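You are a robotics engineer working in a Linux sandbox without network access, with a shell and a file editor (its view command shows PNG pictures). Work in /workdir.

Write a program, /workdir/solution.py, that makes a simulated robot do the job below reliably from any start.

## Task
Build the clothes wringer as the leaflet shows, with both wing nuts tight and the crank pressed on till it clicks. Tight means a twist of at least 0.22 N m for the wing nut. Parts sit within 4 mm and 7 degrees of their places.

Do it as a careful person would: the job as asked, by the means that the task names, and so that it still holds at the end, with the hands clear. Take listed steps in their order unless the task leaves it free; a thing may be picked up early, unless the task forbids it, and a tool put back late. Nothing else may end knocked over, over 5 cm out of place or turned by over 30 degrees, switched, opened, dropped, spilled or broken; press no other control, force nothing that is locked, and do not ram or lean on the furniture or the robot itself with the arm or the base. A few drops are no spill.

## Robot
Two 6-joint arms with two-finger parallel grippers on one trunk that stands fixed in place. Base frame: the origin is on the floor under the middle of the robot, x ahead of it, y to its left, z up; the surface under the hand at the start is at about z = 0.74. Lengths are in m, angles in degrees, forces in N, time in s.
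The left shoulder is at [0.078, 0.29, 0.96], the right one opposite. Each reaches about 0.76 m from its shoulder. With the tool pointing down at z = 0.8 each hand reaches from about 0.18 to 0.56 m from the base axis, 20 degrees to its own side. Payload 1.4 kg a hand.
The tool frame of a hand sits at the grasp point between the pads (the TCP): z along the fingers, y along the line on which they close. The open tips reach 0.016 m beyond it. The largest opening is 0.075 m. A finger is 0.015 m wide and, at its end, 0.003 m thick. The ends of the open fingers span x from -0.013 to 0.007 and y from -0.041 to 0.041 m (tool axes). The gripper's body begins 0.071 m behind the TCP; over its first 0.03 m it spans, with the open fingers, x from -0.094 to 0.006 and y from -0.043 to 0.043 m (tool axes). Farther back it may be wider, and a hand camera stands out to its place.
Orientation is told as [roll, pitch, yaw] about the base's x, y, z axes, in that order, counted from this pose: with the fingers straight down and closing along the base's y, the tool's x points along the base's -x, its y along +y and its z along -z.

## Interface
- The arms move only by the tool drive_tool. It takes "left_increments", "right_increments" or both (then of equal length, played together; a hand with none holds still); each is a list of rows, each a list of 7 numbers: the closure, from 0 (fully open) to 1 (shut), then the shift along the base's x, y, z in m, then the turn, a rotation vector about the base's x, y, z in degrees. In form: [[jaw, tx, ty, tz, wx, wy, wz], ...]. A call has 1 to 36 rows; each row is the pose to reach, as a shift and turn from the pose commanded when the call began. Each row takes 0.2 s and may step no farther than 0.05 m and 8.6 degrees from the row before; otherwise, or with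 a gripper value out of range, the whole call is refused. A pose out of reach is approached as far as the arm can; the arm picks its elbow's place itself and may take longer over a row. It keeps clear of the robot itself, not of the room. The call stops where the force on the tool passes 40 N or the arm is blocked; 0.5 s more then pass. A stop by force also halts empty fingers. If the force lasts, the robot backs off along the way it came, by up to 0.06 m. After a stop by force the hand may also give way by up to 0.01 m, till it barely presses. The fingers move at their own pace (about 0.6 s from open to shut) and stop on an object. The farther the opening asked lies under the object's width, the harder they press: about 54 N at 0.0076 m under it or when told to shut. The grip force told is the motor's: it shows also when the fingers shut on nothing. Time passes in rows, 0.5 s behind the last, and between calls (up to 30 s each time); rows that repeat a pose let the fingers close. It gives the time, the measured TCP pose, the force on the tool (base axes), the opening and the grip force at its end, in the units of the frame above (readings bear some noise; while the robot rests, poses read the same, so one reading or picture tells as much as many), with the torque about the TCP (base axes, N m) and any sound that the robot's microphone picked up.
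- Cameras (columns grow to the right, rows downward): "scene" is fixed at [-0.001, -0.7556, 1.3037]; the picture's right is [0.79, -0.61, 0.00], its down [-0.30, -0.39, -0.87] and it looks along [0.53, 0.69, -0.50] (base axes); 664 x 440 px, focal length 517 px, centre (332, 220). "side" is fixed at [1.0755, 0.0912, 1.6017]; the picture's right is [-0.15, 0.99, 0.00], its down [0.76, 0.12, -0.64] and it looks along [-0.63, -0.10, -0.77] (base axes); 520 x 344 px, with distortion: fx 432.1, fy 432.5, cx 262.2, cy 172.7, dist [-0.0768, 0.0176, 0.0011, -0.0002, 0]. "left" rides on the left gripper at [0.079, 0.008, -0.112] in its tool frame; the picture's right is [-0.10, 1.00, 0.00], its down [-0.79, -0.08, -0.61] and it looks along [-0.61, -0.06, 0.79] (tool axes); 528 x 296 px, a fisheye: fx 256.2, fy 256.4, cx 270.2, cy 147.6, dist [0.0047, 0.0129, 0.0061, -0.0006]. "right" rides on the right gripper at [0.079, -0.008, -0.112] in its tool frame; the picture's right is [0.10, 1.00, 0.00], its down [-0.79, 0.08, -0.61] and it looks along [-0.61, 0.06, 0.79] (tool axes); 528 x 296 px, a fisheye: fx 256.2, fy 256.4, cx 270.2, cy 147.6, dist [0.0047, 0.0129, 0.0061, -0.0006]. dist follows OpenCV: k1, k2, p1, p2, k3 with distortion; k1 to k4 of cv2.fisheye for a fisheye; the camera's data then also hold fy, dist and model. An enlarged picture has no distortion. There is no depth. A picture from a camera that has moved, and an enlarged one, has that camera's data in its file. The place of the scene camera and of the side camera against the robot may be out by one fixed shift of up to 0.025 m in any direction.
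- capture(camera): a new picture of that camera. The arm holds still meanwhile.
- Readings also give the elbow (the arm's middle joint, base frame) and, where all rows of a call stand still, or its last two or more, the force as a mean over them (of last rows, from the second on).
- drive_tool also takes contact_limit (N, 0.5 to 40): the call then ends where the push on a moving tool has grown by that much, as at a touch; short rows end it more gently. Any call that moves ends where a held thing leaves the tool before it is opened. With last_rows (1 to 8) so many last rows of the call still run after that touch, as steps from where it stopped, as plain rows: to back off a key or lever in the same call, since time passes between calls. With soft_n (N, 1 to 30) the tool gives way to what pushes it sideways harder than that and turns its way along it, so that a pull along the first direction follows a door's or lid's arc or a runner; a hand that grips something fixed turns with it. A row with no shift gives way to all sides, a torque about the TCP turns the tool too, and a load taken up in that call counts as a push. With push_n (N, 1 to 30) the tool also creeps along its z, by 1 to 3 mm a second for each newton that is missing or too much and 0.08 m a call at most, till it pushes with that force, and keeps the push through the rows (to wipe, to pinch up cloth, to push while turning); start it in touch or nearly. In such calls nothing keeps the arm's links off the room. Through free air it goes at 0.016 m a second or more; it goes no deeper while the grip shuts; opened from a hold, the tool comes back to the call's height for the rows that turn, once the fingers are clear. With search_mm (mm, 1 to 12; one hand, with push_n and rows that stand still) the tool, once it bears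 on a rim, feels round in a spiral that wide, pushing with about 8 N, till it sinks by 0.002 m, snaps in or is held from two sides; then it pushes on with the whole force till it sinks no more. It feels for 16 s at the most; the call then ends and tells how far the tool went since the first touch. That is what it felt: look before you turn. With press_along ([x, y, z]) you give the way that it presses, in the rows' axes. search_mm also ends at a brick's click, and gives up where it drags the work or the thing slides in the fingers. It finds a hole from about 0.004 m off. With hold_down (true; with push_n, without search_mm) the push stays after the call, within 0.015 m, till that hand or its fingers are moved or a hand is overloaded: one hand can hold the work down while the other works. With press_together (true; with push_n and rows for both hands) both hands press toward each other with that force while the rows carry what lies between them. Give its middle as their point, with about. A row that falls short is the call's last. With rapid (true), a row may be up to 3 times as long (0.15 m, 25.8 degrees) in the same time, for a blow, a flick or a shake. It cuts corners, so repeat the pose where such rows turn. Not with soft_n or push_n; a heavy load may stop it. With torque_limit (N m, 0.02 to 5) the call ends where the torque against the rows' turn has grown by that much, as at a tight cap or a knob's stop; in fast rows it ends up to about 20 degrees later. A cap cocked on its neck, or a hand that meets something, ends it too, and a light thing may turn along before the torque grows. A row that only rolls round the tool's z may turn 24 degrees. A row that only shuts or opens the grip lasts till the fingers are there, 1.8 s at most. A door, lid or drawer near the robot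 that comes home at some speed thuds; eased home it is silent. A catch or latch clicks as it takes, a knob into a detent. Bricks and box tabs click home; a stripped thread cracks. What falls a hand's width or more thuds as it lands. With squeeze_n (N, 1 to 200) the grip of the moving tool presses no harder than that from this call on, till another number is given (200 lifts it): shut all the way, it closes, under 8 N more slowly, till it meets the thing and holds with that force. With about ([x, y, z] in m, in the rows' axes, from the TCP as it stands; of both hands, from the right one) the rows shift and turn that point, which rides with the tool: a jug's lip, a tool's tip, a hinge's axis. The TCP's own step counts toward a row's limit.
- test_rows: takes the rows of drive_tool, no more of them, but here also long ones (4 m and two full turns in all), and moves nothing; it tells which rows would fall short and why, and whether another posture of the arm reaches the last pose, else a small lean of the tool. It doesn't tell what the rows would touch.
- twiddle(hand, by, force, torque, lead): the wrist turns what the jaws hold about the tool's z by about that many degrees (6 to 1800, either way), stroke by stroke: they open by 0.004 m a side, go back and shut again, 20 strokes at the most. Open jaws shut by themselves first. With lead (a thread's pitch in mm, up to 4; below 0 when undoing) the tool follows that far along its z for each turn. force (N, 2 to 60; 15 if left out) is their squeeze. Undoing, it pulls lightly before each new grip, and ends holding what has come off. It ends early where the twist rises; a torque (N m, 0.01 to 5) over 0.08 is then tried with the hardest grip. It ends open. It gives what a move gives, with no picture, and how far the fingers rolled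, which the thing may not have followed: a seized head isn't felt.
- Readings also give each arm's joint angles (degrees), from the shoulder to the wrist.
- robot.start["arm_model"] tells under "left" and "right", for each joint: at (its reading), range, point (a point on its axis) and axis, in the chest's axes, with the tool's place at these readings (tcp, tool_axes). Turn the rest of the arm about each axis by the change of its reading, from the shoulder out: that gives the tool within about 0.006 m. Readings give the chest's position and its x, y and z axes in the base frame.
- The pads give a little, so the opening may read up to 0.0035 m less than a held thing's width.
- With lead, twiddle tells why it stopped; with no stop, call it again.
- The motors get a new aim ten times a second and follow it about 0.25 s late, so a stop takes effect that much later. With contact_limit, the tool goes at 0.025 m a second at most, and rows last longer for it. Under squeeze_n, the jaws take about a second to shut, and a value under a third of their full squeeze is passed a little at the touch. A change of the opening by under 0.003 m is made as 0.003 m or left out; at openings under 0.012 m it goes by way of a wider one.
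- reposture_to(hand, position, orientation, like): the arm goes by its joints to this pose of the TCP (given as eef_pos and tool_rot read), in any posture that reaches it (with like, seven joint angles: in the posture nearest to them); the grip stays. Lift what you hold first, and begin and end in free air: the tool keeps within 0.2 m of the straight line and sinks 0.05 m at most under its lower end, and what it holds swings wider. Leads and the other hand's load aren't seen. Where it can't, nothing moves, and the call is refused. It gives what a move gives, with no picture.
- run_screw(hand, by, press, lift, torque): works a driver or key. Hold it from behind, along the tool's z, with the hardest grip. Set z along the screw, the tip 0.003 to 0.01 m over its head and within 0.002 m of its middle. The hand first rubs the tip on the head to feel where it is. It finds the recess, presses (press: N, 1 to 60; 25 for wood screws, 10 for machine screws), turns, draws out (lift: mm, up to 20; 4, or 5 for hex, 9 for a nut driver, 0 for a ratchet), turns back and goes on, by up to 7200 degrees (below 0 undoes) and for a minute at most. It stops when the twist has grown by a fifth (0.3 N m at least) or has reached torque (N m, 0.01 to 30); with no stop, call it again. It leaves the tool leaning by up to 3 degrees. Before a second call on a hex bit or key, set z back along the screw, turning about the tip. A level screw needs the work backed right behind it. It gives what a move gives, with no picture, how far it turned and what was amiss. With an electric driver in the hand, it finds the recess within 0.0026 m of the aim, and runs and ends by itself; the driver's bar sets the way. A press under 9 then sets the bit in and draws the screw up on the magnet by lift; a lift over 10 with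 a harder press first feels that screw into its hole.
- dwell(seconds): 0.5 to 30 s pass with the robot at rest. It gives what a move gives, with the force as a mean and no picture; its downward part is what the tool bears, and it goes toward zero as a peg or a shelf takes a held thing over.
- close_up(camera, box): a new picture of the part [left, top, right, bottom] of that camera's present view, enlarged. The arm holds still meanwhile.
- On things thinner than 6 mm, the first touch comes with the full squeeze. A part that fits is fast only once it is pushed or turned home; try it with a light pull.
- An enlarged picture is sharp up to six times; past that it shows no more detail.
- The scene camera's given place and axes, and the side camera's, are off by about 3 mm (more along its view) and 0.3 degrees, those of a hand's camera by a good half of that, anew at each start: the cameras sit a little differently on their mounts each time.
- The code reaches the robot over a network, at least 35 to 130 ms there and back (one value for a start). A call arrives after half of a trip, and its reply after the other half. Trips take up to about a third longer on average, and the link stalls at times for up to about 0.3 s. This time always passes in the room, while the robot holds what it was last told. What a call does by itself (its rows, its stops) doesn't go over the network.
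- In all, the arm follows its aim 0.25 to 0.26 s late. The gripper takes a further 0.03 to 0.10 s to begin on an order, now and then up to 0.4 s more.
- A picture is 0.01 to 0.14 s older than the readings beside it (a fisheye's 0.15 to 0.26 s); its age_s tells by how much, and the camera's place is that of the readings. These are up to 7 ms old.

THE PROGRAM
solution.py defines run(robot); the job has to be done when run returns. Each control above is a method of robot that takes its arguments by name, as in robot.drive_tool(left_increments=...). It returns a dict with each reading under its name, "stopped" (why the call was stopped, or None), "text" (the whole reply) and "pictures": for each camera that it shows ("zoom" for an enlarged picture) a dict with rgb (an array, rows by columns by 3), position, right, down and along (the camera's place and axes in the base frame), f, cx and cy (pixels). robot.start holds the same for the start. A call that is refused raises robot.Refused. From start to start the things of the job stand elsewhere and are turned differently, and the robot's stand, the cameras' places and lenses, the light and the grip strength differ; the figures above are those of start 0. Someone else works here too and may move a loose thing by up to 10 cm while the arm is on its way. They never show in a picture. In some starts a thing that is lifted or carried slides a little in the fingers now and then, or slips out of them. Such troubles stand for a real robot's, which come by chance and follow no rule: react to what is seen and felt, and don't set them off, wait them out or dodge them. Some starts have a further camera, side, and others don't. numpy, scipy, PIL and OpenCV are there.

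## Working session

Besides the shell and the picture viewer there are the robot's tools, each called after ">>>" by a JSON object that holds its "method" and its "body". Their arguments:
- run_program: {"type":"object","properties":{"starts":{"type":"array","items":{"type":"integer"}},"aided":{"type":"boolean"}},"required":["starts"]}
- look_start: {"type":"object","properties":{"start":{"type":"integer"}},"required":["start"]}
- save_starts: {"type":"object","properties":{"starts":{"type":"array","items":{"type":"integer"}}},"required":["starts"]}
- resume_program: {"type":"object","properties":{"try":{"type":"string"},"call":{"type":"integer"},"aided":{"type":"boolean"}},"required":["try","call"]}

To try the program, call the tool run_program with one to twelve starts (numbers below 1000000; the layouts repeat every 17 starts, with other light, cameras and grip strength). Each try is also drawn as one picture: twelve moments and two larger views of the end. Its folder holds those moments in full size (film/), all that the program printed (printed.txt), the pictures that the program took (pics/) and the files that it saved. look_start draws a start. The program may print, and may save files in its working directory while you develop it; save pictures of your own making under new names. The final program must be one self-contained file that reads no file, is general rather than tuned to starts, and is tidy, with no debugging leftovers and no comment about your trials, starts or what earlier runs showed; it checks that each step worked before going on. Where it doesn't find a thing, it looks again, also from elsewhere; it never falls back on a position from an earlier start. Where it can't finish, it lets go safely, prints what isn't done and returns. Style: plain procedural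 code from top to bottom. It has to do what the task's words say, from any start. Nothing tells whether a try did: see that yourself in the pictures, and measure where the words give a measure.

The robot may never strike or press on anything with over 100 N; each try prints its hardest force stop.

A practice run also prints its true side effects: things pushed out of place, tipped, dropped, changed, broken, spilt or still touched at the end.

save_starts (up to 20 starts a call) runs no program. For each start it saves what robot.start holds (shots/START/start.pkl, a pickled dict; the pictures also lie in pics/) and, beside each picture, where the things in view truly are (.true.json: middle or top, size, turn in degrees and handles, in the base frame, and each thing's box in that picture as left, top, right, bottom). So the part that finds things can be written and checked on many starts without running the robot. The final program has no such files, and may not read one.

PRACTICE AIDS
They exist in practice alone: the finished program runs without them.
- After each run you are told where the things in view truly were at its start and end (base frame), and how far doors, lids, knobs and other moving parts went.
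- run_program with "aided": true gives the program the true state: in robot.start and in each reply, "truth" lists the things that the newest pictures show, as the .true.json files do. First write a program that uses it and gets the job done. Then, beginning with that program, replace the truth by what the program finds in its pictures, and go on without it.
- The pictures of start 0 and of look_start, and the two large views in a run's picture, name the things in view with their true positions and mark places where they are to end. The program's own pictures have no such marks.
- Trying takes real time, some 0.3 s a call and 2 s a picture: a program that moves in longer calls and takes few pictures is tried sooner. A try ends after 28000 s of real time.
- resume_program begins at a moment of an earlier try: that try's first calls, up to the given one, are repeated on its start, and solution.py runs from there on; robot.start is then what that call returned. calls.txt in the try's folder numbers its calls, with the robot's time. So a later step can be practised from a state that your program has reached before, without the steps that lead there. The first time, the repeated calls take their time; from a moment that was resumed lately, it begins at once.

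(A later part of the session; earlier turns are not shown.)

```bash
cd /workdir && cat src/30_vision.py src/40_arms.py
```

```text
# ---------------------------------------------------------------- fitting models to pictures

def make_view(picture):
    axes = np.column_stack([picture['right'], picture['down'], picture['along']])
    tones = cv2.GaussianBlur(np.log(picture['rgb'].astype(np.float32) + 25), (0, 0), 0.7)
    return SimpleNamespace(rgb=picture['rgb'], tones=tones, f=picture['f'], cx=picture['cx'], cy=picture['cy'],
                           pose=pose(picture['position'], Rotation.from_matrix(axes).as_matrix()),
                           screens=[], responses={})


def project(view, points):
    local = apply(inverse(view.pose), points)
    return local[..., :2] / np.maximum(local[..., 2:], 0.01) * view.f + (view.cx - 0.5, view.cy - 0.5)


def in_picture(view, pixels, border=4):
    return ((pixels > border) & (pixels < np.array(view.rgb.shape[1::-1]) - 1 - border)).all(-1)


def visible_edges(view, model, place, screens=(), most=500, anywhere=False):
    """Indices of the model's edge samples that the view shows; with anywhere, if nothing else were in the way."""
    eye = apply(inverse(place), view.pose[:3, 3])
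    rays = unit(eye - model.points)
    first, second = (rays * model.first).sum(1), (rays * model.second).sum(1)
    shown = np.where(model.sharp, np.maximum(first, second) > 0, first * second < 0)
    shown &= np.abs((rays * model.tangents).sum(1)) < 0.97
    index = np.flatnonzero(shown)
    if not anywhere:
        index = index[in_picture(view, project(view, apply(place, model.points[index])))]
    index = index[::len(index) // (2 * most) + 1]
    index = index[~hidden(model, eye, model.points[index])]
    if not anywhere:
        index = index[~screened(list(screens) + view.screens, view.pose[:3, 3], apply(place, model.points[index]))]
    return index


def edge_pixels(view, points, tangents):
    """Where edge samples lie in the picture, and the edges' normals there."""
    pixels = project(view, points)
    ways = unit(project(view, points + 0.1 * MM * tangents) - pixels)
    return pixels, ways[..., ::-1] * (1, -1)


def edge_candidates(view, pixels, normals, reach):
    """The edges that cross each sample's normal: their offsets in pixels and their strengths from 0 to 1."""
    across = np.arange(-reach - 2, reach + 3)[None, :, None, None] * normals[:, None, None]
    along = np.arange(-4, 5, 2)[None, None, :, None] * (normals[:, ::-1] * (1, -1))[:, None, None]
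    grid = (pixels[:, None, None] + across + along).astype(np.float32).reshape(len(pixels), -1, 2)
    strips = cv2.remap(view.tones, grid, None, cv2.INTER_LINEAR, borderMode=cv2.BORDER_REPLICATE)
    strips = strips.reshape(len(pixels), -1, 5, 3)
    steps = strips[:, 2:] - strips[:, :-2]
    mean = steps.mean(2)
    slope = np.sqrt((mean ** 2).mean(2))
    scatter = np.sqrt(((steps - mean[:, :, None]) ** 2).mean((2, 3)))
    before, here, after = slope[:, :-2], slope[:, 1:-1], slope[:, 2:]
    offsets = np.arange(-reach, reach + 1) + ((after - before) / (4 * here - 2 * before - 2 * after + 1e-9)).clip(-1, 1)
    strengths = here ** 2 / (here ** 2 + 0.035 ** 2 + 2 * scatter[:, 1:-1] ** 2)
    return offsets, strengths * ((here >= before) & (here > after))


def refine(views, bodies, pivot, slack, reaches=(12, 5, 3), screens=()):
    """Moves rigidly joined bodies, a list of (model, pose), until their edges meet the pictures' edges.

    The slack is the 6 x 6 spread of the shift of the pivot and of the turn about it (radians) that is
    believed possible. Returns the motion, the share of the edges that were met and the information gained.
    """
    belief = np.linalg.inv(slack)
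    total, information, met, seen = np.zeros(6), belief, 0.0, 0.0
    motion = np.eye(4)
    for reach in reaches:
        slopes, offsets, strengths, weights = [], [], [], []
        placed = [(model, motion @ place) for model, place in bodies]
        for view in views:
            for number, (model, place) in enumerate(placed):
                index = visible_edges(view, model, place, list(screens) + placed[:number] + placed[number + 1:])
                if len(index) < 3:
                    continue
                points = apply(place, model.points[index])
                pixels, normals = edge_pixels(view, points, model.tangents[index] @ place[:3, :3].T)
                local = apply(inverse(view.pose), points)
                pull = np.column_stack([normals, -(normals * local[:, :2]).sum(1) / local[:, 2]])
                pull = pull * view.f / local[:, 2:] @ view.pose[:3, :3].T
                slopes.append(np.hstack([pull, np.cross(points - pivot - total[:3], pull)]))
                found = edge_candidates(view, pixels, normals, reach)
                offsets.append(found[0])
                strengths.append(found[1])
                weights.append((model.lengths[index] * view.f / local[:, 2] / 8).clip(0, 1))
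        if not slopes:
            return SimpleNamespace(motion=motion, score=0.0, count=0.0, information=0 * belief)
        slopes, offsets, strengths, weights = map(np.concatenate, (slopes, offsets, strengths, weights))
        step = np.zeros(6)
        for width in np.geomspace(max(reach / 2, 1.2), max(reach / 6, 1.0), 7):
            misses = offsets - (slopes @ step)[:, None]
            likely = strengths * np.exp(-0.5 * (misses / width) ** 2)
            trust = weights * likely.sum(1) / (likely.sum(1) + 0.25) / (2 * width) ** 2
            miss = (likely * misses).sum(1) / (likely.sum(1) + 1e-9)
            information = slopes.T * trust @ slopes + belief
            step += np.linalg.solve(information, slopes.T @ (trust * miss) - belief @ (total + step))
        misses = offsets - (slopes @ step)[:, None]
        met, seen = weights @ (strengths * np.exp(-0.5 * (misses / 1.5) ** 2)).max(1), weights.sum()
        motion = moved(pose(pivot + total[:3]), step[:3], np.degrees(step[3:])) @ pose(-pivot - total[:3]) @ motion
        total += step
    return SimpleNamespace(motion=motion, score=met / seen, count=seen, information=information - belief)


def spread_of(shift, degrees, axes=np.eye(3)):
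    """A 6 x 6 spread from the uncertainties along and about three axes."""
    result = np.zeros((6, 6))
    result[:3, :3] = axes * (np.ones(3) * shift) ** 2 @ axes.T
    result[3:, 3:] = axes * np.radians(np.ones(3) * degrees) ** 2 @ axes.T
    return result


def responses(view, shrink):
    """Maps of how clear an edge is near each pixel, for eight directions, on a smaller picture."""
    if shrink not in view.responses:
        small = cv2.resize(view.tones, None, fx=1 / shrink, fy=1 / shrink, interpolation=cv2.INTER_AREA)
        dx, dy = cv2.Sobel(small, cv2.CV_32F, 1, 0) / 4, cv2.Sobel(small, cv2.CV_32F, 0, 1) / 4
        xx, xy, yy = (dx * dx).mean(2), (dx * dy).mean(2), (dy * dy).mean(2)
        power = xx + yy
        clear = power / (power + 0.06 ** 2 + 0.7 * cv2.GaussianBlur(power, (0, 0), 2.5))
        maps = []
        for angle in np.arange(8) * np.pi / 8:
            c, s = np.cos(angle), np.sin(angle)
            agree = (c * c * xx + 2 * c * s * xy + s * s * yy) / (power + 1e-9)
            layer = cv2.dilate((clear * agree ** 4).astype(np.float32), np.ones((2, 2)))
            maps.append(cv2.GaussianBlur(layer, (0, 0), 0.8))
        view.responses[shrink] = np.array(maps)
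    return view.responses[shrink]


def slide_scores(view, points, tangents, reach, shrink):
    """How well edge samples fit for each shift across the picture of up to reach small pixels."""
    pixels, normals = edge_pixels(view, points, tangents)
    maps = responses(view, shrink)
    ways = np.round(np.arctan2(normals[:, 1], normals[:, 0]) * 8 / np.pi).astype(int) % 8
    cells = np.round((pixels + 0.5) / shrink).astype(int)
    steps = np.arange(-reach, reach + 1)
    rows = (cells[:, 1, None] + steps).clip(0, maps.shape[1] - 1)
    columns = (cells[:, 0, None] + steps).clip(0, maps.shape[2] - 1)
    return maps[ways[:, None, None], rows[:, :, None], columns[:, None, :]].mean(0)


def best_shifts(scores, count):
    """The highest separate peaks of a map of slide_scores, as (score, shift in small pixels)."""
    rows, columns = np.nonzero(scores >= cv2.dilate(scores, np.ones((5, 5))))
    order = np.argsort(-scores[rows, columns])[:count]
    return [(scores[rows[k], columns[k]], np.array([columns[k], rows[k]]) - len(scores) // 2) for k in order]


def sideways(view, point, pixels):
    """The shift, square to the view, that moves a point by so many pixels."""
    return view.pose[:3, :2] @ pixels * apply(inverse(view.pose), point)[2] / view.f


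def either_way(span, step):
    return np.arange(-round(min(span / step, 4)), round(min(span / step, 4)) + 1) * step


def register(view, body, pivot, slack, screens=(), tries=3):
    """Like refine for one body in one view, where it may lie as far off as the slack allows."""
    model, place = body
    index = visible_edges(view, model, place, screens)
    if len(index) < 10:
        return SimpleNamespace(motion=np.eye(4), score=0.0, count=0.0, information=0 * slack)
    index = index[::len(index) // 250 + 1]
    points, tangents = apply(place, model.points[index]), model.tangents[index] @ place[:3, :3].T
    across, sight = view.pose[:3, :2], unit(pivot - view.pose[:3, 3])
    depth = max(0.05, apply(inverse(view.pose), pivot)[2])
    reach = min(120, 2 * np.sqrt(np.trace(across.T @ slack[:3, :3] @ across)) * view.f / depth)
    shrink = int(np.clip(reach / 20, 2, 4))
    step = 3 * shrink / (1 + np.percentile(np.linalg.norm(project(view, points) - project(view, pivot), axis=1), 80))
    guesses = []
    for roll in either_way(1.5 * np.sqrt(sight @ slack[3:, 3:] @ sight), step):
        for farther in either_way(2 * np.sqrt(sight @ slack[:3, :3] @ sight), step * depth):
            start = pose(pivot + farther * sight) @ turn(sight, np.degrees(roll)) @ pose(-pivot)
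            scores = slide_scores(view, apply(start, points), tangents @ start[:3, :3].T, int(reach / shrink) + 1, shrink)
            guesses += [(score, shifted(start, sideways(view, pivot, shift * shrink))) for score, shift in best_shifts(scores, tries)]
    fits = []
    for _, guess in sorted(guesses, key=lambda entry: -entry[0])[:tries]:
        fit = refine([view], [(model, guess @ place)], apply(guess, pivot), slack, (5 * shrink, 3 * shrink, 4, 3), screens)
        fit.motion = fit.motion @ guess
        fits.append(fit)
    return max(fits, key=lambda fit: fit.score)


# ---------------------------------------------------------------- the arms and what is known of the cell

cell = SimpleNamespace()

OPENING = 0.075
TOOL_DOWN = np.diag([-1.0, 1.0, -1.0])
LINKS = ((0, 0, 0), (0.02, 0, 0), (0, 0, 0.264), (0, 0, 0.2524), (0, 0, 0.0738), (0, 0, 0.1665))
AXES = (Z, Y, Y, Y, -X, Z)
TCP_ASIDE = 0.044
JOINT_LOW = np.array([-120, -85, 4, -74, -82, -118])
JOINT_HIGH = np.array([120, 115, 158, 101, 82, 118])
LAG = np.array([0.28, 0.75, 0.45, 0.25, 0.48, 0.38])
PLAY = 0.15


def link_poses(arm, joints):
    """The poses of the arm's foot and its six links; the last is the tool's."""
    poses = [pose(arm.foot)]
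    for link, axis, angle in zip(LINKS, AXES, joints):
        poses.append(poses[-1] @ pose(link, rot(axis, angle)))
    return poses[:-1] + [poses[-1] @ pose(TCP_ASIDE * X)]


def tool_at(arm, joints):
    return link_poses(arm, joints)[-1]


def joints_for(arm, tools):
    """The joint angles for one or many tool poses; out of reach, the elbow's angle is negative."""
    x, z = tools[..., :3, 0], tools[..., :3, 2]
    centre = tools[..., :3, 3] - TCP_ASIDE * x - LINKS[5][2] * z - arm.foot
    heading = np.arctan2(centre[..., 1], centre[..., 0])
    out = np.stack([np.cos(heading), np.sin(heading), 0 * heading], -1)
    swing = np.arcsin((z * np.cross(Z, out)).sum(-1).clip(-1, 1))
    pitch = np.arctan2((z * out).sum(-1), z[..., 2]) % (2 * np.pi)
    reach = (centre * out).sum(-1) - LINKS[1][0] - LINKS[4][2] * np.sin(pitch)
    height = centre[..., 2] - LINKS[4][2] * np.cos(pitch)
    upper, fore = LINKS[2][2], LINKS[3][2]
    bend = (reach ** 2 + height ** 2 - upper ** 2 - fore ** 2) / (2 * upper * fore)
    elbow = np.where(bend < 1, np.arccos(bend.clip(-1, 1)), 1 - bend)
    shoulder = np.arctan2(reach, height) - np.arctan2(fore * np.sin(elbow), upper + fore * np.cos(elbow))
    unrolled = np.cos(pitch)[..., None] * out - np.sin(pitch)[..., None] * Z
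    roll = np.arctan2((x * np.cross(z, unrolled)).sum(-1), (x * unrolled).sum(-1))
    return np.degrees(np.stack([heading, shoulder, elbow, pitch - shoulder - elbow, swing, roll], -1))


def leeway(joints):
    """Degrees to the nearest joint limit; near a stretched elbow they count less."""
    room = np.minimum(joints - JOINT_LOW, JOINT_HIGH - joints)
    return np.minimum(room.min(-1), (joints[..., 2] - 14) / 2)


def tool_pose(position, tilt=0, yaw=0, roll=0):
    """A tool pose that points down, rolled about itself, tilted away from the robot and then turned."""
    return pose(position, rot(Z, yaw) @ rot(Y, -tilt) @ rot(Z, roll) @ TOOL_DOWN)


def take_readings(reply):
    for arm in cell.arms:
        angles = Rotation.from_euler('xyz', reply[arm.name + '_tool_rot'], degrees=True)
        arm.reading = pose(reply[arm.name + '_eef_pos'], angles.as_matrix() @ TOOL_DOWN)
        arm.joints = joints_for(arm, arm.reading)
        arm.width = reply[arm.name + '_gripper_width']
        arm.force = np.array(reply[arm.name + '_wrist_force'])
        arm.torque = np.array(reply[arm.name + '_torque'])


def other_arm(arm):
    return cell.arms[arm is cell.arms[0]]


# The motors' readings miss the true poses. A Kalman filter learns a small twist of every link of both arms
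# from the pictures. It also holds the errors of the frame's pose and of the subject, the part in work.

ARM_ERRORS = 59
FRAME_ERRORS = slice(2 * ARM_ERRORS, 2 * ARM_ERRORS + 6)
SUBJECT_ERRORS = slice(2 * ARM_ERRORS + 6, 2 * ARM_ERRORS + 12)
LOCAL_DOUBT = np.r_[[1.2 * MM] * 3, [np.radians(0.25)] * 3]


def arm_doubts():
    """The sizes expected of the links' twists, of the joints' sag and play and of what these leave unexplained."""
    twists = [np.r_[[2 * MM] * 3, np.radians((0.5 if link < 4 else 1.5) + 1.5 * np.abs(axis))]
              for link, axis in enumerate((0 * Z, *AXES))]
    return np.r_[np.concatenate(twists), np.radians([0.2, 0.2, 0.5, 0.5, 0.5] + [PLAY] * 6), LOCAL_DOUBT]


def carried(place, point):
    """Turns a twist in the axes of a pose into the shift of a point and the turn, in base axes."""
    axes = place[:3, :3]
    return np.block([[axes, np.cross(axes.T, point - place[:3, 3]).T], [np.zeros((3, 3)), axes]])


def error_effects(arm, joints, point):
    """How each of the arm's errors shifts a point that rides with the tool, and turns the tool."""
    links = link_poses(arm, joints)
    effects = [carried(link, point) for link in links]
    origins = np.array([link[:3, 3] for link in links])
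    hinges = np.column_stack([effect[:, 3:] @ axis for effect, axis in zip(effects[1:], AXES)])
    masses = ((1.4, origins[2:4].mean(0)), (1.0, origins[3:5].mean(0)), (1.2, origins[5:].mean(0)))
    for joint in range(1, 6):
        axis = links[joint + 1][:3, :3] @ AXES[joint]
        load = sum(mass * np.cross(centre - origins[joint + 1], -9.8 * Z) @ axis
                   for mass, centre in masses[min(joint - 1, 2):])
        effects.append(hinges[:, [joint]] * load)
    return np.hstack(effects + [hinges * arm.play, carried(pose(origins[6]), point)])


def true_pose(arm, reading=None):
    reading = arm.reading if reading is None else reading
    error = error_effects(arm, joints_for(arm, reading), reading[:3, 3]) @ cell.errors[arm.errors]
    return moved(reading, error[:3], np.degrees(error[3:]))


def reading_for(arm, true):
    reading = true
    for _ in range(4):
        reading = moved(reading, *difference(true, true_pose(arm, reading)))
    return reading


def rough_readings(arm, trues):
    """Like reading_for, for many poses, with the errors of the arm's present posture."""
    return trues @ inverse(true_pose(arm)) @ arm.reading


def age_errors():
    """The unexplained part of an arm's error fades as the arm leaves the posture where it was seen."""
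    for arm in cell.arms:
        kept = np.exp(-np.linalg.norm(arm.joints - arm.seen_joints) / 100 - 0.02)
        local = np.arange(arm.errors.stop - 6, arm.errors.stop)
        cell.errors[local] *= kept
        cell.doubt[local] *= kept
        cell.doubt[:, local] *= kept
        cell.doubt[local, local] += (1 - kept ** 2) * LOCAL_DOUBT ** 2
        arm.seen_joints = arm.joints


def set_doubt(errors, spread):
    cell.doubt[errors] = cell.doubt[:, errors] = 0
    cell.doubt[errors, errors] = spread


def make_thing(kind, place, holder=None):
    """A part's pose is kept relative to its holder: an arm, the frame, or none for a loose part."""
    return SimpleNamespace(kind=kind, model=FRAME if kind == 'frame' else MODELS[kind], pose=place, holder=holder,
                           shunned={arm.name: 0.0 for arm in cell.arms})


def place_of(thing):
    if thing.holder is None:
        return thing.pose
    return (cell.frame.pose if thing.holder is cell.frame else true_pose(thing.holder)) @ thing.pose


def hand_over(thing, holder):
    """Keeps the thing where it is, but relative to another holder."""
    place = place_of(thing)
    thing.pose, thing.holder = np.eye(4), holder
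    thing.pose = inverse(place_of(thing)) @ place


def held_by(holder):
    return [thing for thing in cell.things if thing.holder is holder]


def bodies_of(things):
    return [(thing.model, place_of(thing)) for thing in things]


def gripper(width):
    return [(FINGERS[side], pose(side * width / 2 * Y)) for side in (1, -1)] + [(HAND, np.eye(4)), (CAMERA, np.eye(4))]


def arm_bodies(arm):
    tool, links = true_pose(arm), link_poses(arm, arm.joints)
    return [(model, tool @ offset) for model, offset in gripper(arm.width)] + [(WRIST, links[4]), (FOREARM, links[3])]


def set_up(robot):
    cell.robot = robot
    cell.arms = [SimpleNamespace(name=name, side=side, foot=np.array([0.06, 0.3 * side, 0]) + robot.start['chest position'],
                                 errors=slice(number * ARM_ERRORS, (number + 1) * ARM_ERRORS), sag=np.zeros(6),
                                 play=np.zeros(6))
                 for number, (name, side) in enumerate((('left', 1), ('right', -1)))]
    take_readings(robot.start)
    for arm in cell.arms:
        arm.lens = robot.start['pictures'][arm.name]
        arm.mount = inverse(arm.reading) @ make_view(arm.lens).pose
        arm.command, arm.opening, arm.seen_joints = arm.reading, min(arm.width, OPENING), arm.joints
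    cell.doubt = np.diag(np.r_[arm_doubts(), arm_doubts(), np.zeros(12)] ** 2)
    cell.errors = np.zeros(len(cell.doubt))
    cell.frame, cell.subject, cell.things, cell.fixtures = None, None, [], [(STAND, np.eye(4))]
    cell.table = 0.74
```

```bash
cd /workdir && cat src/50_motion.py src/60_sight.py
```

```text
# ---------------------------------------------------------------- moving

def follow_play(arm, commands):
    """Keeps track of the side of its play on which each joint will lie after these commands."""
    motor = arm.joints
    for joints in joints_for(arm, np.array(commands)) - arm.sag:
        step = motor.clip(joints - LAG - 0.1, joints + LAG + 0.1) - motor
        motor, arm.play = motor + step, (arm.play + step / PLAY).clip(-1, 1)


def drive(arm, commands, pace=0.04, **options):
    """Leads the arm through commanded poses, at most pace (m) a row. Returns why it was stopped, if it was."""
    path = []
    for start, end in zip([arm.command] + list(commands), commands):
        length, angle = gap(start, end)
        count = int(max(length / pace, angle / min(7.5, 400 * pace))) + 1
        path += [blend(start, end, step / count) for step in range(1, count + 1)]
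    while path:
        count = next((n for n, place in enumerate(path) if n == 36 or gap(place, arm.command)[1] > 95), len(path))
        closure = float(np.clip(1 - arm.opening / OPENING, 0, 1))
        rows = [[closure, *np.concatenate(difference(place, arm.command)).tolist()] for place in path[:count]]
        follow_play(arm, path[:count])
        reply = cell.robot.drive_tool(**{arm.name + '_increments': rows}, **options)
        take_readings(reply)
        if reply['stopped']:
            arm.command = arm.reading
            return reply['stopped']
        arm.command, path = path[count - 1], path[count:]
    return None


def drive_freely(arm, commands, pace=0.04):
    stopped = drive(arm, commands, pace)
    if stopped:
        raise RuntimeError(f'the {arm.name} arm was stopped: {stopped}')


def set_jaws(arm, opening, **options):
    arm.opening = min(opening, OPENING)
    drive(arm, [arm.command], **options)


def joint_line(start, end, step=5):
    return np.linspace(start, end, int(np.abs(end - start).max() / step) + 2)[1:]


def follow(arm, postures, pace=0.04):
    """Moves through joint postures, leading each joint by its sag and by the lag that its friction gives."""
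    ways = np.zeros(6)
    last, commands = arm.joints, []
    lead = joints_for(arm, arm.command) - arm.joints
    for joints in postures:
        moving = np.abs(joints - last) > 0.15
        ways, last = np.where(moving, np.sign(joints - last), ways), np.where(moving, joints, last)
        commands.append(tool_at(arm, joints + np.where(ways == 0, lead, arm.sag + ways * LAG)))
    drive_freely(arm, commands + commands[-1:], pace)
    arm.sag = arm.sag + 0.6 * np.abs(ways) * (postures[-1] - arm.joints)


def glide(arm, *targets, pace=0.02):
    """Moves the tool along straight lines through true poses."""
    start, postures = arm.reading, []
    for target in targets:
        end = reading_for(arm, target)
        length, angle = gap(start, end)
        count = int(max(length / pace, angle / 6)) + 1
        postures += [joints_for(arm, blend(start, end, step / count)) for step in range(1, count + 1)]
        start = end
    follow(arm, postures, 1.5 * pace)


def settle(arm, target, way=-Z, run_up=0.014):
    """Brings the tool to a true pose with a slow run-up along the way.

    The joints stick, slip and have play. They only come to rest alike if they always arrive from the same side.
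    """
    wanted = reading_for(arm, target)
    run = joints_for(arm, wanted) - joints_for(arm, shifted(wanted, -run_up * way))
    ways = np.where(np.abs(run) > 0.1, np.sign(run), (1, 1, 1, 1, -1, -1))
    play, arm.play = arm.play, ways
    joints = joints_for(arm, reading_for(arm, target))
    arm.play = play
    run = ways * np.maximum(np.abs(run), 2 * PLAY + 0.25)
    aim = joints + arm.sag + ways * LAG
    start = aim - run - 2 * ways * LAG
    drive_freely(arm, [tool_at(arm, posture) for posture in (start, start, *(aim - share * run for share in (0.7, 0.45, 0.25, 0.1, 0, 0)))])
    arm.sag = arm.sag + 0.6 * (joints - arm.joints)


def surroundings(arm, but=()):
    """The bodies that the arm must keep clear of."""
    things = [thing for thing in cell.things if thing.holder is not arm and not any(thing is other for other in but)]
    return bodies_of(things) + cell.fixtures + arm_bodies(other_arm(arm))


def height_of(movers, places):
    """The height of the movers' lowest corner at each place."""
    corners = np.vstack([apply(offset, model.corners) for model, offset in movers])
    return (places[:, 2, :3] @ corners.T).min(1) + places[:, 2, 3]


def room_along(arm, postures, width=None):
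    """The clearance of the arm, with what it holds, at each of the postures."""
    links = np.array([link_poses(arm, joints) for joints in postures])
    tools = links[:, 6] @ inverse(arm.reading) @ true_pose(arm)
    movers = gripper(arm.width if width is None else width) + [(thing.model, thing.pose) for thing in held_by(arm)]
    obstacles = surroundings(arm)
    cap = 0.025
    return np.minimum.reduce([clearance(movers, tools, obstacles, cap), height_of(movers, tools) - cell.table - 8 * MM,
                              clearance([(WRIST, np.eye(4))], links[:, 4], obstacles, cap),
                              clearance([(FOREARM, np.eye(4))], links[:, 3], arm_bodies(other_arm(arm)), cap)])


def ways_off(arm, reading):
    """Runs of postures that lead from a pose into more open space, nearest first."""
    back = -reading[:3, 2]
    homeward = unit((arm.foot - reading[:3, 3]) * (1, 1, 0))
    runs = [[]]
    for shift in (0.04 * Z, 0.05 * back, 0.1 * Z, 0.07 * (Z + homeward), 0.11 * back, 0.18 * Z, 0.15 * Z + 0.1 * homeward,
                  0.25 * Z + 0.1 * homeward, 0.12 * Z + 0.2 * homeward):
        run = [joints_for(arm, shifted(reading, share * shift)) for share in (0.25, 0.5, 0.75, 1)]
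        if leeway(np.array(run)).min() > -3:
            runs.append(run)
    return runs


def route(arm, goal):
    """Joint postures that take the arm clear of everything to a true pose, or None."""
    start, end = arm.joints, joints_for(arm, reading_for(arm, goal))
    if leeway(end) < -4:
        return None
    ends = np.array([tool_at(arm, joints) for joints in (start, end)])
    tight = room_along(arm, [start, end])
    marks = np.array([(0, 0, 0), (0.05, 0, -0.06), (-0.05, 0.04, -0.06)])

    def lines(corners):
        return np.vstack([joint_line(a, b, 2.0) for a, b in zip(corners, corners[1:])])

    def is_clear(corners):
        postures = lines(corners)
        points = apply(np.array([tool_at(arm, joints) for joints in postures]), marks)
        away = np.linalg.norm(points[:, None] - apply(ends, marks), axis=3).max(2)
        needed = (np.minimum(tight, 0.012) - 2.5 * MM + 0.12 * away).min(1).clip(None, 0.02)
        return all((room_along(arm, postures[part]) >= needed[part]).all() for part in (slice(None, None, -5), slice(None)))

    outs = [run for run in ([start] + run for run in ways_off(arm, ends[0])) if len(run) == 1 or is_clear(run)]
    ins = [run for run in (run[::-1] + [end] for run in ways_off(arm, ends[1])) if len(run) == 1 or is_clear(run)]
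    plans = [out + into for out in outs for into in ins]
    for pull in (0.4, 0.8, 1.0):
        for out, into in ((outs[-1], ins[-1]), (outs[len(outs) // 2], ins[len(ins) // 2])):
            middle = (out[-1] + into[0]) / 2
            raised = np.r_[middle[0], -15, 80, 85, middle[4:]]
            plans.append(out + [middle + pull * (raised - middle)] + into)
    plans.sort(key=lambda corners: np.abs(np.diff(corners, axis=0)[:, :4]).max(1).sum())
    return next((lines(corners) for corners in plans if is_clear(corners)), None)


def travel(arm, goal):
    postures = route(arm, goal)
    if postures is None:
        raise RuntimeError(f'no clear way for the {arm.name} arm')
    points = np.array([tool_at(arm, joints) for joints in [arm.joints, *postures]])
    steps = np.array([max(length / 0.035, angle / 6.5) for length, angle in map(gap, points, points[1:])])
    times = np.cumsum(steps * (1 + 1.5 * (room_along(arm, postures) < 0.02)))
    count = int(times[-1]) + 1
    moments = np.linspace(0, times[-1], count + 1)[1:]
    follow(arm, np.column_stack([np.interp(moments, np.r_[0, times], column)
                                 for column in np.vstack([arm.joints, postures]).T]), 0.048)


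def rest_pose(arm):
    return tool_pose((0.27, 0.42 * arm.side, 1.05), 20, 25 * arm.side)


def park(arm):
    if gap(true_pose(arm), rest_pose(arm))[0] > 0.04:
        travel(arm, rest_pose(arm))


# ---------------------------------------------------------------- looking with the hands' cameras

GOOD_FIT = 0.42


def snap(arm, point, radius):
    """An enlarged picture of what lies within the radius of a point."""
    local = apply(inverse(true_pose(arm) @ arm.mount), point)
    aside = np.hypot(*local[:2])
    middle = (arm.lens['cx'], arm.lens['cy']) + arm.lens['f'] * np.arctan2(aside, local[2]) * unit(local[:2])
    half = np.clip(arm.lens['f'] * np.arctan2(radius, np.linalg.norm(local)), 25, 145)
    size = np.array(arm.lens['rgb'].shape[1::-1])
    middle = middle.clip(half, size - half)
    box = [int(edge) for edge in (*(middle - half), *(middle + half))]
    view = make_view(cell.robot.close_up(camera=arm.name, box=box)['pictures']['zoom'])
    view.arm, view.reading, view.width, view.other_arm = arm, arm.reading, arm.width, arm_bodies(other_arm(arm))
    age_errors()
    update_view(view)
    return view


def update_view(view):
    tool = true_pose(view.arm, view.reading)
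    view.pose = tool @ view.arm.mount
    view.screens = [(model, tool @ offset) for model, offset in gripper(view.width)[:3]] + view.other_arm


def find_fingers(arm):
    """Corrects the camera's place on the hand from where it shows the fingers."""
    view = snap(arm, apply(true_pose(arm), -0.015 * Z), 0.06)
    view.pose, view.screens = arm.mount, [(HAND, np.eye(4))]
    fit = refine([view], gripper(arm.width)[:2], arm.mount[:3, 3], spread_of(2 * MM, 0.15), (14, 8, 4, 3))
    if fit.score > 0.3:
        arm.mount = inverse(fit.motion) @ arm.mount


def apparent_effects(view, thing, pivot):
    """How the filter's errors shift and turn a thing against the view."""
    effects = np.zeros((6, len(cell.errors)))
    effects[:, view.arm.errors] = -error_effects(view.arm, joints_for(view.arm, view.reading), pivot)
    if cell.frame in (thing, thing.holder):
        effects[:, FRAME_ERRORS] = carried(cell.frame.pose, pivot)
    elif thing.holder is not None:
        effects[:, thing.holder.errors] += error_effects(thing.holder, thing.holder.joints, pivot)
    if thing is cell.subject:
        effects[:, SUBJECT_ERRORS] = carried(place_of(thing) @ pose(thing.model.centre), pivot)
    return effects


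def take_up(thing, shift, degrees):
    """Makes the thing the subject, its pose in doubt by so much along and about the base's axes."""
    cell.subject = thing
    set_doubt(SUBJECT_ERRORS, spread_of(shift, degrees, place_of(thing)[:3, :3].T))


def doubt_frame(shift, degrees):
    """The frame may have slid or turned on the table."""
    cell.doubt[FRAME_ERRORS, FRAME_ERRORS] += spread_of((shift, shift, shift / 20), (degrees / 20, degrees / 20, degrees))


def fit_in(view, thing, boldness=1.0):
    """Fits a thing to the view near its expected pose."""
    place = place_of(thing)
    screens = bodies_of(other for other in cell.things if other is not thing)
    shown = visible_edges(view, thing.model, place, screens)
    pivot = apply(place, thing.model.points[shown].mean(0) if len(shown) else thing.model.centre)
    effects = apparent_effects(view, thing, pivot)
    slack = boldness ** 2 * (2 * effects @ cell.doubt @ effects.T + spread_of(0.7 * MM, 0.3))
    fit = register(view, (thing.model, place), pivot, slack, screens)
    fit.pivot, fit.effects = pivot, effects
    return fit


def learn(view, thing, fit):
    """Updates the filter, and the poses that it looks after, with a fit."""
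    shift, spin = difference(fit.motion @ pose(fit.pivot), pose(fit.pivot))
    depth = np.linalg.norm(fit.pivot - view.pose[:3, 3])
    flaws = spread_of(depth * np.array([0.001, 0.001, 0.003]), 0.1 + 0.01 / thing.model.size, view.pose[:3, :3])
    information = np.linalg.solve(np.eye(6) + fit.information @ flaws, fit.information)
    linked = cell.doubt @ fit.effects.T
    gain = linked @ np.linalg.solve(np.eye(6) + information @ fit.effects @ linked, information)
    cell.errors += gain @ np.r_[shift, np.radians(spin)]
    cell.doubt -= gain @ linked.T
    cell.doubt = (cell.doubt + cell.doubt.T) / 2
    for body, errors, centre in ((cell.frame, FRAME_ERRORS, 0), (cell.subject, SUBJECT_ERRORS, 1)):
        if body is not None:
            pivot, twist = pose(centre * body.model.centre), cell.errors[errors]
            body.pose = body.pose @ pivot @ pose(twist[:3], rot(np.degrees(twist[3:]))) @ inverse(pivot)
        cell.errors[errors] = 0
    update_view(view)


def observe(view, thing, least=12, good=GOOD_FIT):
    """Measures the frame or the subject in the view. Tells whether it was found there."""
    for boldness in (1, 4):
        fit = fit_in(view, thing, boldness)
        if fit.count < least:
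            return False
        if fit.score > good:
            if boldness > 1:
                errors = FRAME_ERRORS if thing is cell.frame else SUBJECT_ERRORS
                cell.doubt[errors, errors] *= 4
            learn(view, thing, fit)
            return True
    return False


def directions(leans, bearings):
    """Unit vectors that lean from the vertical by so many degrees, toward each of the bearings."""
    return [rot(Z, bearing) @ rot(Y, lean) @ Z for lean in leans for bearing in bearings]


def look_from(arm, point, distance, sides, wanted=None):
    """Moves the camera to see a point from one of the sides, the earlier the better. Tells whether it could.

    The wanted points, if given, should not be hidden.
    """
    tools, merits = [], []
    screens = bodies_of(cell.things) + arm_bodies(other_arm(arm))
    for rank, side in enumerate(sides):
        eye = point + distance * side
        blocked = 0 if wanted is None else screened(screens, eye, wanted).mean()
        for raised in (15, 5):
            aim = rot(X, raised) @ Z
            facing = Rotation.align_vectors([-side], [aim])[0].as_matrix()
            for roll in range(0, 360, 20):
                tools.append(pose(eye, rot(side, roll) @ facing) @ inverse(arm.mount))
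                merits.append(raised / 3 - 15 * rank / len(sides) - 60 * blocked)
    tools = np.array(tools)
    joints = joints_for(arm, rough_readings(arm, tools))
    merits += leeway(joints).clip(None, 12) - np.abs(joints - arm.joints).max(1) / 20 - np.abs(joints[:, 5]) / 15
    movers = gripper(arm.width) + [(thing.model, thing.pose) for thing in held_by(arm)]
    usable = np.flatnonzero((leeway(joints) > 2) & (height_of(movers, tools) > cell.table + 0.03))
    usable = usable[clearance(movers, tools[usable], surroundings(arm), 0.025) > 0.02]
    for index in usable[np.argsort(-merits[usable])][:12]:
        if route(arm, tools[index]) is not None:
            travel(arm, tools[index])
            return True
    return False
```

```bash
cd /workdir && cat src/65_search.py src/70_survey.py
```

```text
# ---------------------------------------------------------------- finding things on the table

UPRIGHT = np.eye(3)
BOARD = 8 * MM
PLANKS = ('bridge', 'feed board')
LARGE_PARTS = ('drip pan', 'grey roller', 'cream roller', 'crank', *PLANKS)
SMALL_PARTS = ('bottom bearing', 'tall bearing', 'pinned bearing', 'spring', 'wing nut')


def turned(rotations, first, last, step):
    return [rot(Z, yaw) @ rotation for rotation in rotations for yaw in np.arange(first, last, step)]


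def ways_to_lie(kind, toppled=False):
    """The rotations in which a kind of part may be found."""
    if kind == 'spring':
        return turned([UPRIGHT], 0, 360, 90) + turned([rot(X, lean) @ rot(Z, spin) for lean in (90, 58) for spin in (0, 120, 240)], 0, 360, 15)
    if kind == 'wing nut':
        return turned([UPRIGHT] + toppled * [rot(X, 180)], 0, 180, 12) + turned([rot(X, 90), rot(X, 112)], 0, 360, 12)
    if kind == 'crank':
        return turned([rot(Y, -90)] + toppled * [rot(Y, 90)], 0, 360, 10)
    if 'bearing' in kind:
        standing = turned([UPRIGHT], 0, 180, 12)
        leaning = [rot(Y, lean) @ rotation for lean in (20, -20) for rotation in standing]
        return standing + leaning + toppled * turned([rot(X, 180), rot(X, 90), rot(Y, 90)], 0, 360, 12)
    if kind == 'parts board':
        return turned([UPRIGHT], -3 - 9 * toppled, 4 + 9 * toppled, 3)
    return turned([UPRIGHT], 0, 360, 4) if toppled else turned([UPRIGHT, rot(Z, 180)][:1 + (kind == 'grey roller')], 82, 99, 4)


def resting(kind, rotation, point, level):
    """The pose of a part that is turned so and rests at that level, its middle over the point."""
    model = FRAME if kind == 'frame' else MODELS[kind]
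    middle = rotation @ model.centre
    return pose((point[0] - middle[0], point[1] - middle[1], level - (model.corners @ rotation[2]).min()), rotation)


def masked_responses(view, shrink, known):
    """The edge maps of the view, blank at known bodies; of large ones, on which parts may lie, only at their edges."""
    maps = responses(view, shrink).copy()
    mask = np.zeros(maps.shape[1:], np.uint8)
    for model, place in list(known) + view.screens:
        if model.size > 0.1:
            pixels = project(view, apply(place, model.points[visible_edges(view, model, place, most=3000)]))
            mask[tuple((pixels[:, ::-1] / shrink).astype(int).T)] = 1
        for corners in model.pieces if model.size <= 0.1 else ():
            points = apply(place, corners)
            if apply(inverse(view.pose), points)[:, 2].min() > 0.02:
                cv2.fillConvexPoly(mask, cv2.convexHull(((project(view, points) + 0.5) / shrink).astype(np.int32)), 1)
    mask = cv2.dilate(mask, np.ones((2 * round(4 / shrink) + 1,) * 2))
    mask[[0, -1]] = mask[:, [0, -1]] = 1
    maps[:, mask > 0] = 0.1
    return maps


def scan(view, maps, shrink, model, place, offsets):
    """The best of the offsets from a pose for the model's edges, as (score, pose)."""
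    index = visible_edges(view, model, place, most=120, anywhere=True)
    index = index[np.searchsorted(np.cumsum(model.lengths[index]), np.linspace(0.005, 0.995, 90) * model.lengths[index].sum())]
    points = apply(place, model.points[index])
    normals = edge_pixels(view, points, model.tangents[index] @ place[:3, :3].T)[1]
    ways = np.round(np.arctan2(normals[:, 1], normals[:, 0]) * 8 / np.pi).astype(int) % 8
    points = apply(inverse(view.pose), points).astype(np.float32)
    for some, kept in ((slice(2, None, 5), len(offsets) // 12 + 1), (slice(None), 1)):
        x, y, z = points[some].T[:, None] + (offsets @ view.pose[:3, :3]).astype(np.float32).T[:, :, None]
        scale = np.float32(view.f / shrink) / np.maximum(z, 0.02)
        rows = (y * scale + (view.cy / shrink + 0.5)).astype(np.int32).clip(0, maps.shape[1] - 1)
        columns = (x * scale + (view.cx / shrink + 0.5)).astype(np.int32).clip(0, maps.shape[2] - 1)
        scores = maps[ways[some], rows, columns].mean(1)
        offsets, best = offsets[np.argsort(-scores)[:kept]], scores.max()
    return best, shifted(place, offsets[0])


def candidates(view, kind, rotations, level, low, high, known=(), count=6):
    """The likeliest poses of a kind of thing whose middle lies between two corners of the table's plane."""
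    model = FRAME if kind == 'frame' else MODELS[kind]
    step, tile = (4 * MM, 0.12) if model.size > 0.1 else (1.6 * MM, 0.05)
    depth = np.linalg.norm(np.r_[(np.array(low) + high) / 2, level] - view.pose[:3, 3])
    shrink = int(np.clip(round(0.7 * step * view.f / depth), 1, 6))
    maps = masked_responses(view, shrink, known)
    steps = np.arange(-tile / 2, tile / 2, step)
    offsets = block(steps, steps, (0,))
    found = []
    for centre in block(*(np.arange(a + tile / 2, b + tile / 2, tile) for a, b in zip(low, high)), (level,)):
        if in_picture(view, project(view, centre), -0.4 * tile * view.f / depth):
            found += [scan(view, maps, shrink, model, resting(kind, rotation, centre, level), offsets) for rotation in rotations]
    chosen = []
    for score, place in sorted(found, key=lambda entry: -entry[0]):
        alike = sum(np.linalg.norm(apply(place, model.centre) - apply(other, model.centre)) < 0.012 for other in chosen)
        if alike < 2 and len(chosen) < count:
            chosen.append(place)
    return chosen


def on_level(view, pixel, level):
    """The point at that height which a pixel shows."""
    ray = view.pose[:3, :3] @ ((pixel[0] - view.cx) / view.f, (pixel[1] - view.cy) / view.f, 1)
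    return view.pose[:3, 3] + ray * (level - view.pose[2, 3]) / min(ray[2], -0.05)


def busy_spots(view, known, level):
    """The points at a level around which edges gather that no known body explains, the busiest first."""
    scale = view.f / np.linalg.norm(on_level(view, np.array(view.rgb.shape[1::-1]) / 2, level) - view.pose[:3, 3]) / 2
    maps = np.array([cv2.GaussianBlur(layer, (0, 0), 7 * MM * scale) for layer in masked_responses(view, 2, known)])
    busy = np.sort(maps, axis=0)[2:6].mean(0)
    rows, columns = np.nonzero((busy > 0.125) & (busy >= cv2.dilate(busy, np.ones((int(0.02 * scale) | 1,) * 2))))
    return [on_level(view, (2 * columns[k], 2 * rows[k]), level) for k in np.argsort(-busy[rows, columns])[:12]]


def holes_seen(view, model, place):
    """Evidence from whether a plank's holes look dark; its straight edges alone could be those of any board."""
    evidence = 0.0
    for hole in model.holes:
        points = apply(place, np.vstack([hole, hole + block((-5, 5), (-5, 5), (0,)) * MM]))
        pixels = project(view, points)
        if in_picture(view, pixels).all() and not screened(view.screens, view.pose[:3, 3], points).any():
            inside, *around = (view.tones[round(row), round(column)].mean() for column, row in pixels)
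            evidence += 100 * (np.clip(min(around) - inside, 0, 0.5) - 0.25)
    return evidence


def weigh(views, kind, place, known, in_line=True):
    """Fits a supposed part to the views, one after the other, and sums up the evidence for it.

    In line means that the pose already matches the first view.
    """
    model = MODELS[kind]
    spread = spread_of(5 * MM, (6, 6, 8)) if model.size < 0.1 else spread_of((8 * MM, 8 * MM, 2 * MM), (0.5, 0.5, 2))
    find = SimpleNamespace(kind=kind, evidence=0.0, score=0.0, sightings=0)
    for view in views:
        slack, pivot = spread + spread_of(1.5 * MM, 0.5), apply(place, model.centre)
        if in_line and view is views[0]:
            fit = refine([view], [(model, place)], pivot, slack, (8, 6, 4, 3), known)
        else:
            fit = register(view, (model, place), pivot, slack + spread_of(model.size / 60, 0), known, tries=2)
        if fit.count > 12:
            find.evidence += fit.count * (fit.score - 0.4) + holes_seen(view, model, fit.motion @ place)
            if fit.score > GOOD_FIT:
                place, spread = fit.motion @ place, inverse(inverse(slack) + fit.information)
                find.score, find.sightings = max(find.score, fit.score), find.sightings + 1
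        if not find.sightings:
            break
    find.place, find.middle = place, apply(place, model.centre)
    return find


def lacking(kind):
    return 1 + (kind in SMALL_PARTS or kind == 'feed board') - sum(thing.kind == kind for thing in cell.things)


def overlap(first, second):
    """Whether one of two bodies has matter deep within the other's bounds."""
    for (model, place), (other, other_place) in ((first, second), (second, first)):
        cores = apply(inverse(other_place) @ place, 0.7 * model.outline + 0.3 * model.centre)
        if (distances(other, cores, 0.0) < -1.5 * MM).mean() > 0.02 or np.linalg.norm(cores.mean(0) - other.centre) < 0.012:
            return True
    return False


def accept(finds):
    """Takes the best find at each place for true, as far as such parts are lacking."""
    taken = parts_known()
    for find in sorted(finds, key=lambda find: -find.evidence):
        body = MODELS[find.kind], find.place
        if find.evidence > 6 and find.score > 0.5 and not any(overlap(body, other) for other in taken):
            taken.append(body)
            if lacking(find.kind):
                cell.things.append(make_thing(find.kind, find.place))


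def parts_known(but=None):
    return bodies_of(thing for thing in cell.things if thing.kind != 'parts board' and thing is not but)


def find_large_parts(views, kinds, middle, reach, toppled=False):
    """Looks for the planks last: when other parts are known, their straight edges mislead less."""
    for some in ([kind for kind in kinds if kind not in PLANKS], [kind for kind in kinds if kind in PLANKS]):
        known, finds = parts_known(), []
        for view in views:
            for kind in filter(lacking, some):
                level = cell.table + BOARD * (0 if kind == 'parts board' else 1 + (kind in PLANKS))
                finds += [weigh([view] + [other for other in views if other is not view], kind, place, known)
                          for place in candidates(view, kind, ways_to_lie(kind, toppled), level,
                                                  middle[:2] - reach, middle[:2] + reach, known)]
        accept(finds)


def find_small_parts(views, kinds, toppled=False):
    known, finds = parts_known(), []
    steps = np.arange(-15, 16, 1.5) * MM
    for view in views:
        maps = masked_responses(view, 3, known)
        for spot in busy_spots(view, known, cell.table + 0.02) if any(map(lacking, kinds)) else ():
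            if any(find.score > 0.62 and find.sightings > 1 and np.linalg.norm(find.middle - spot) < 0.02 for find in finds):
                continue
            for kind in filter(lacking, kinds):
                scans = [scan(view, maps, 3, MODELS[kind], resting(kind, rotation, spot, cell.table + 0.006), block(steps, steps, (0,)))
                         for rotation in ways_to_lie(kind, toppled)]
                finds += [weigh([view] + [other for other in views if other is not view], kind, place, known)
                          for score, place in sorted(scans, key=lambda entry: -entry[0])[:3] if score > 0.3]
    accept(finds)


def frame_in(view, yaws):
    """The best pose and score of the frame in a view of the whole table."""
    places = candidates(view, 'frame', turned([UPRIGHT], *yaws), cell.table, (0.25, -0.36), (0.85, 0.36))
    fits = [refine([view], [(FRAME, place)], apply(place, FRAME.centre), spread_of(0.015, (0.3, 0.3, 4)), (6, 4, 3))
            for place in places]
    return max(((fit.motion @ place, fit.score) for fit, place in zip(fits, places)), key=lambda entry: entry[1])


def in_frame(*point):
    return apply(cell.frame.pose, point)


def sight_frame(arm, bearing):
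    """Measures the frame, and with it the arm, from a good way off."""
    middle = in_frame(0, 0.04 * arm.side, 0.09)
    bearings = 180 - arm.side * (bearing + np.array([0, -15, 15, -30]))
    return look_from(arm, middle, 0.36, directions((50, 60, 40), bearings)) and observe(snap(arm, middle, 0.17), cell.frame, good=0.58)


def find_frame():
    """Finds the frame roughly with a fixed camera, then exactly with both hands' cameras."""
    cameras = [name for name in ('scene', 'side') if name in cell.robot.start['pictures']]
    for camera, yaws in [('scene', (-18, 19, 6))] + [(name, (-90, 90, 6)) for name in cameras]:
        height, width = cell.robot.start['pictures'][camera]['rgb'].shape[:2]
        view = make_view(cell.robot.close_up(camera=camera, box=[0, 0, width, height])['pictures']['zoom'])
        place, score = frame_in(view, yaws)
        if score > 0.5:
            cell.frame = make_thing('frame', pose((*place[:2, 3], cell.table), rot(Z, yaw_of(place))))
            cell.things = [cell.frame]
            set_doubt(FRAME_ERRORS, spread_of((0.025, 0.025, 0.003), (0.05, 0.05, 1)))
        for arm in cell.arms:
            park(arm)
        if score > 0.5 and all([calibrate(arm) for arm in cell.arms]):
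            cell.table = cell.frame.pose[2, 3]
            cell.fixtures.append((LEAFLET, cell.frame.pose))
            return
    raise RuntimeError('the frame was not found')


def yaw_of(place):
    return np.degrees(np.arctan2(place[1, 0], place[0, 0]))


def calibrate(arm):
    set_jaws(arm, OPENING)
    find_fingers(arm)
    seen = sum(sight_frame(arm, bearing) for bearing in (50, 5))
    park(arm)
    return seen > 0


def views_of(arm, point, distance, radius, leans, bearing):
    """A list with one view of a point from above, or an empty one if the camera can't get there."""
    if not look_from(arm, point, distance, directions(leans, 180 - arm.side * (bearing + np.array([0, -20, 20, -45, 45, 80])))):
        return []
    view = snap(arm, point, radius)
    observe(view, cell.frame, least=40, good=0.55)
    return [view]


def survey():
    """Finds the loose parts, which are laid out beside the frame and before it."""
    beside, before = [], []
    for arm in cell.arms:
        beside.append(views_of(arm, in_frame(-0.08, 0.31 * arm.side, 0.02), 0.47, 0.25, (35, 45, 25), 10)
                      + views_of(arm, in_frame(-0.17, 0.29 * arm.side, 0.02), 0.34, 0.17, (20, 30, 10), -10))
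        before += views_of(arm, in_frame(-0.17, 0.12 * arm.side, 0.02), 0.3, 0.115, (20, 30, 10), 30)
        before += views_of(arm, in_frame(-0.17, 0, 0.02), 0.3, 0.115, (30, 20, 40), 50)
        park(arm)
    for view in sum(beside, before):
        update_view(view)
    find_large_parts(before, ['parts board'], in_frame(-0.165, 0, 0), 0.06)
    for arm, views in zip(cell.arms, beside):
        find_large_parts(views, LARGE_PARTS, in_frame(-0.07, 0.32 * arm.side, 0), 0.17)
    find_small_parts(before, SMALL_PARTS)
    search(in_frame(-0.17, 0, 0))


def forget_gone(views):
    """Forgets the loose parts that the views should show but don't."""
    for thing in held_by(None):
        if thing.kind in SMALL_PARTS + LARGE_PARTS:
            others = bodies_of(other for other in cell.things if other is not thing)
            middle = apply(thing.pose, thing.model.centre)
            showing = [view for view in views if in_picture(view, project(view, middle), 60)
                       and not screened(others + view.screens, view.pose[:3, 3], middle[None])[0]]
            if len(showing) > 1 and not any(weigh([view], thing.kind, thing.pose, others, False).sightings for view in showing):
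                forget(thing)


def forget(thing):
    cell.things = [other for other in cell.things if other is not thing]
    cell.subject = None


def search(near):
    """Looks for the parts that are lacking, from a point outward, over all the table in reach."""
    spots = block(np.arange(0.27, 0.7, 0.14), np.arange(-0.56, 0.6, 0.16), (cell.table + 0.02,))
    spots = spots[np.argsort(np.linalg.norm(spots - near, axis=1))]
    for spot in [np.r_[near[:2], cell.table + 0.02], *spots]:
        small, large = (list(filter(lacking, kinds)) for kinds in (SMALL_PARTS, LARGE_PARTS))
        if not small + large:
            break
        arm = min(cell.arms, key=lambda arm: np.linalg.norm(arm.foot - spot) + len(held_by(arm)))
        park(other_arm(arm))
        distance, radius = (0.3, 0.125) if small else (0.42, 0.23)
        views = views_of(arm, spot, distance, radius, (20, 30, 10, 45), -10) + views_of(arm, spot, distance, radius, (35, 45, 25), 50)
        forget_gone(views)
        for toppled in (False, True):
            find_small_parts(views, SMALL_PARTS, toppled)
        find_large_parts(views, LARGE_PARTS, spot, 0.17, True)
```

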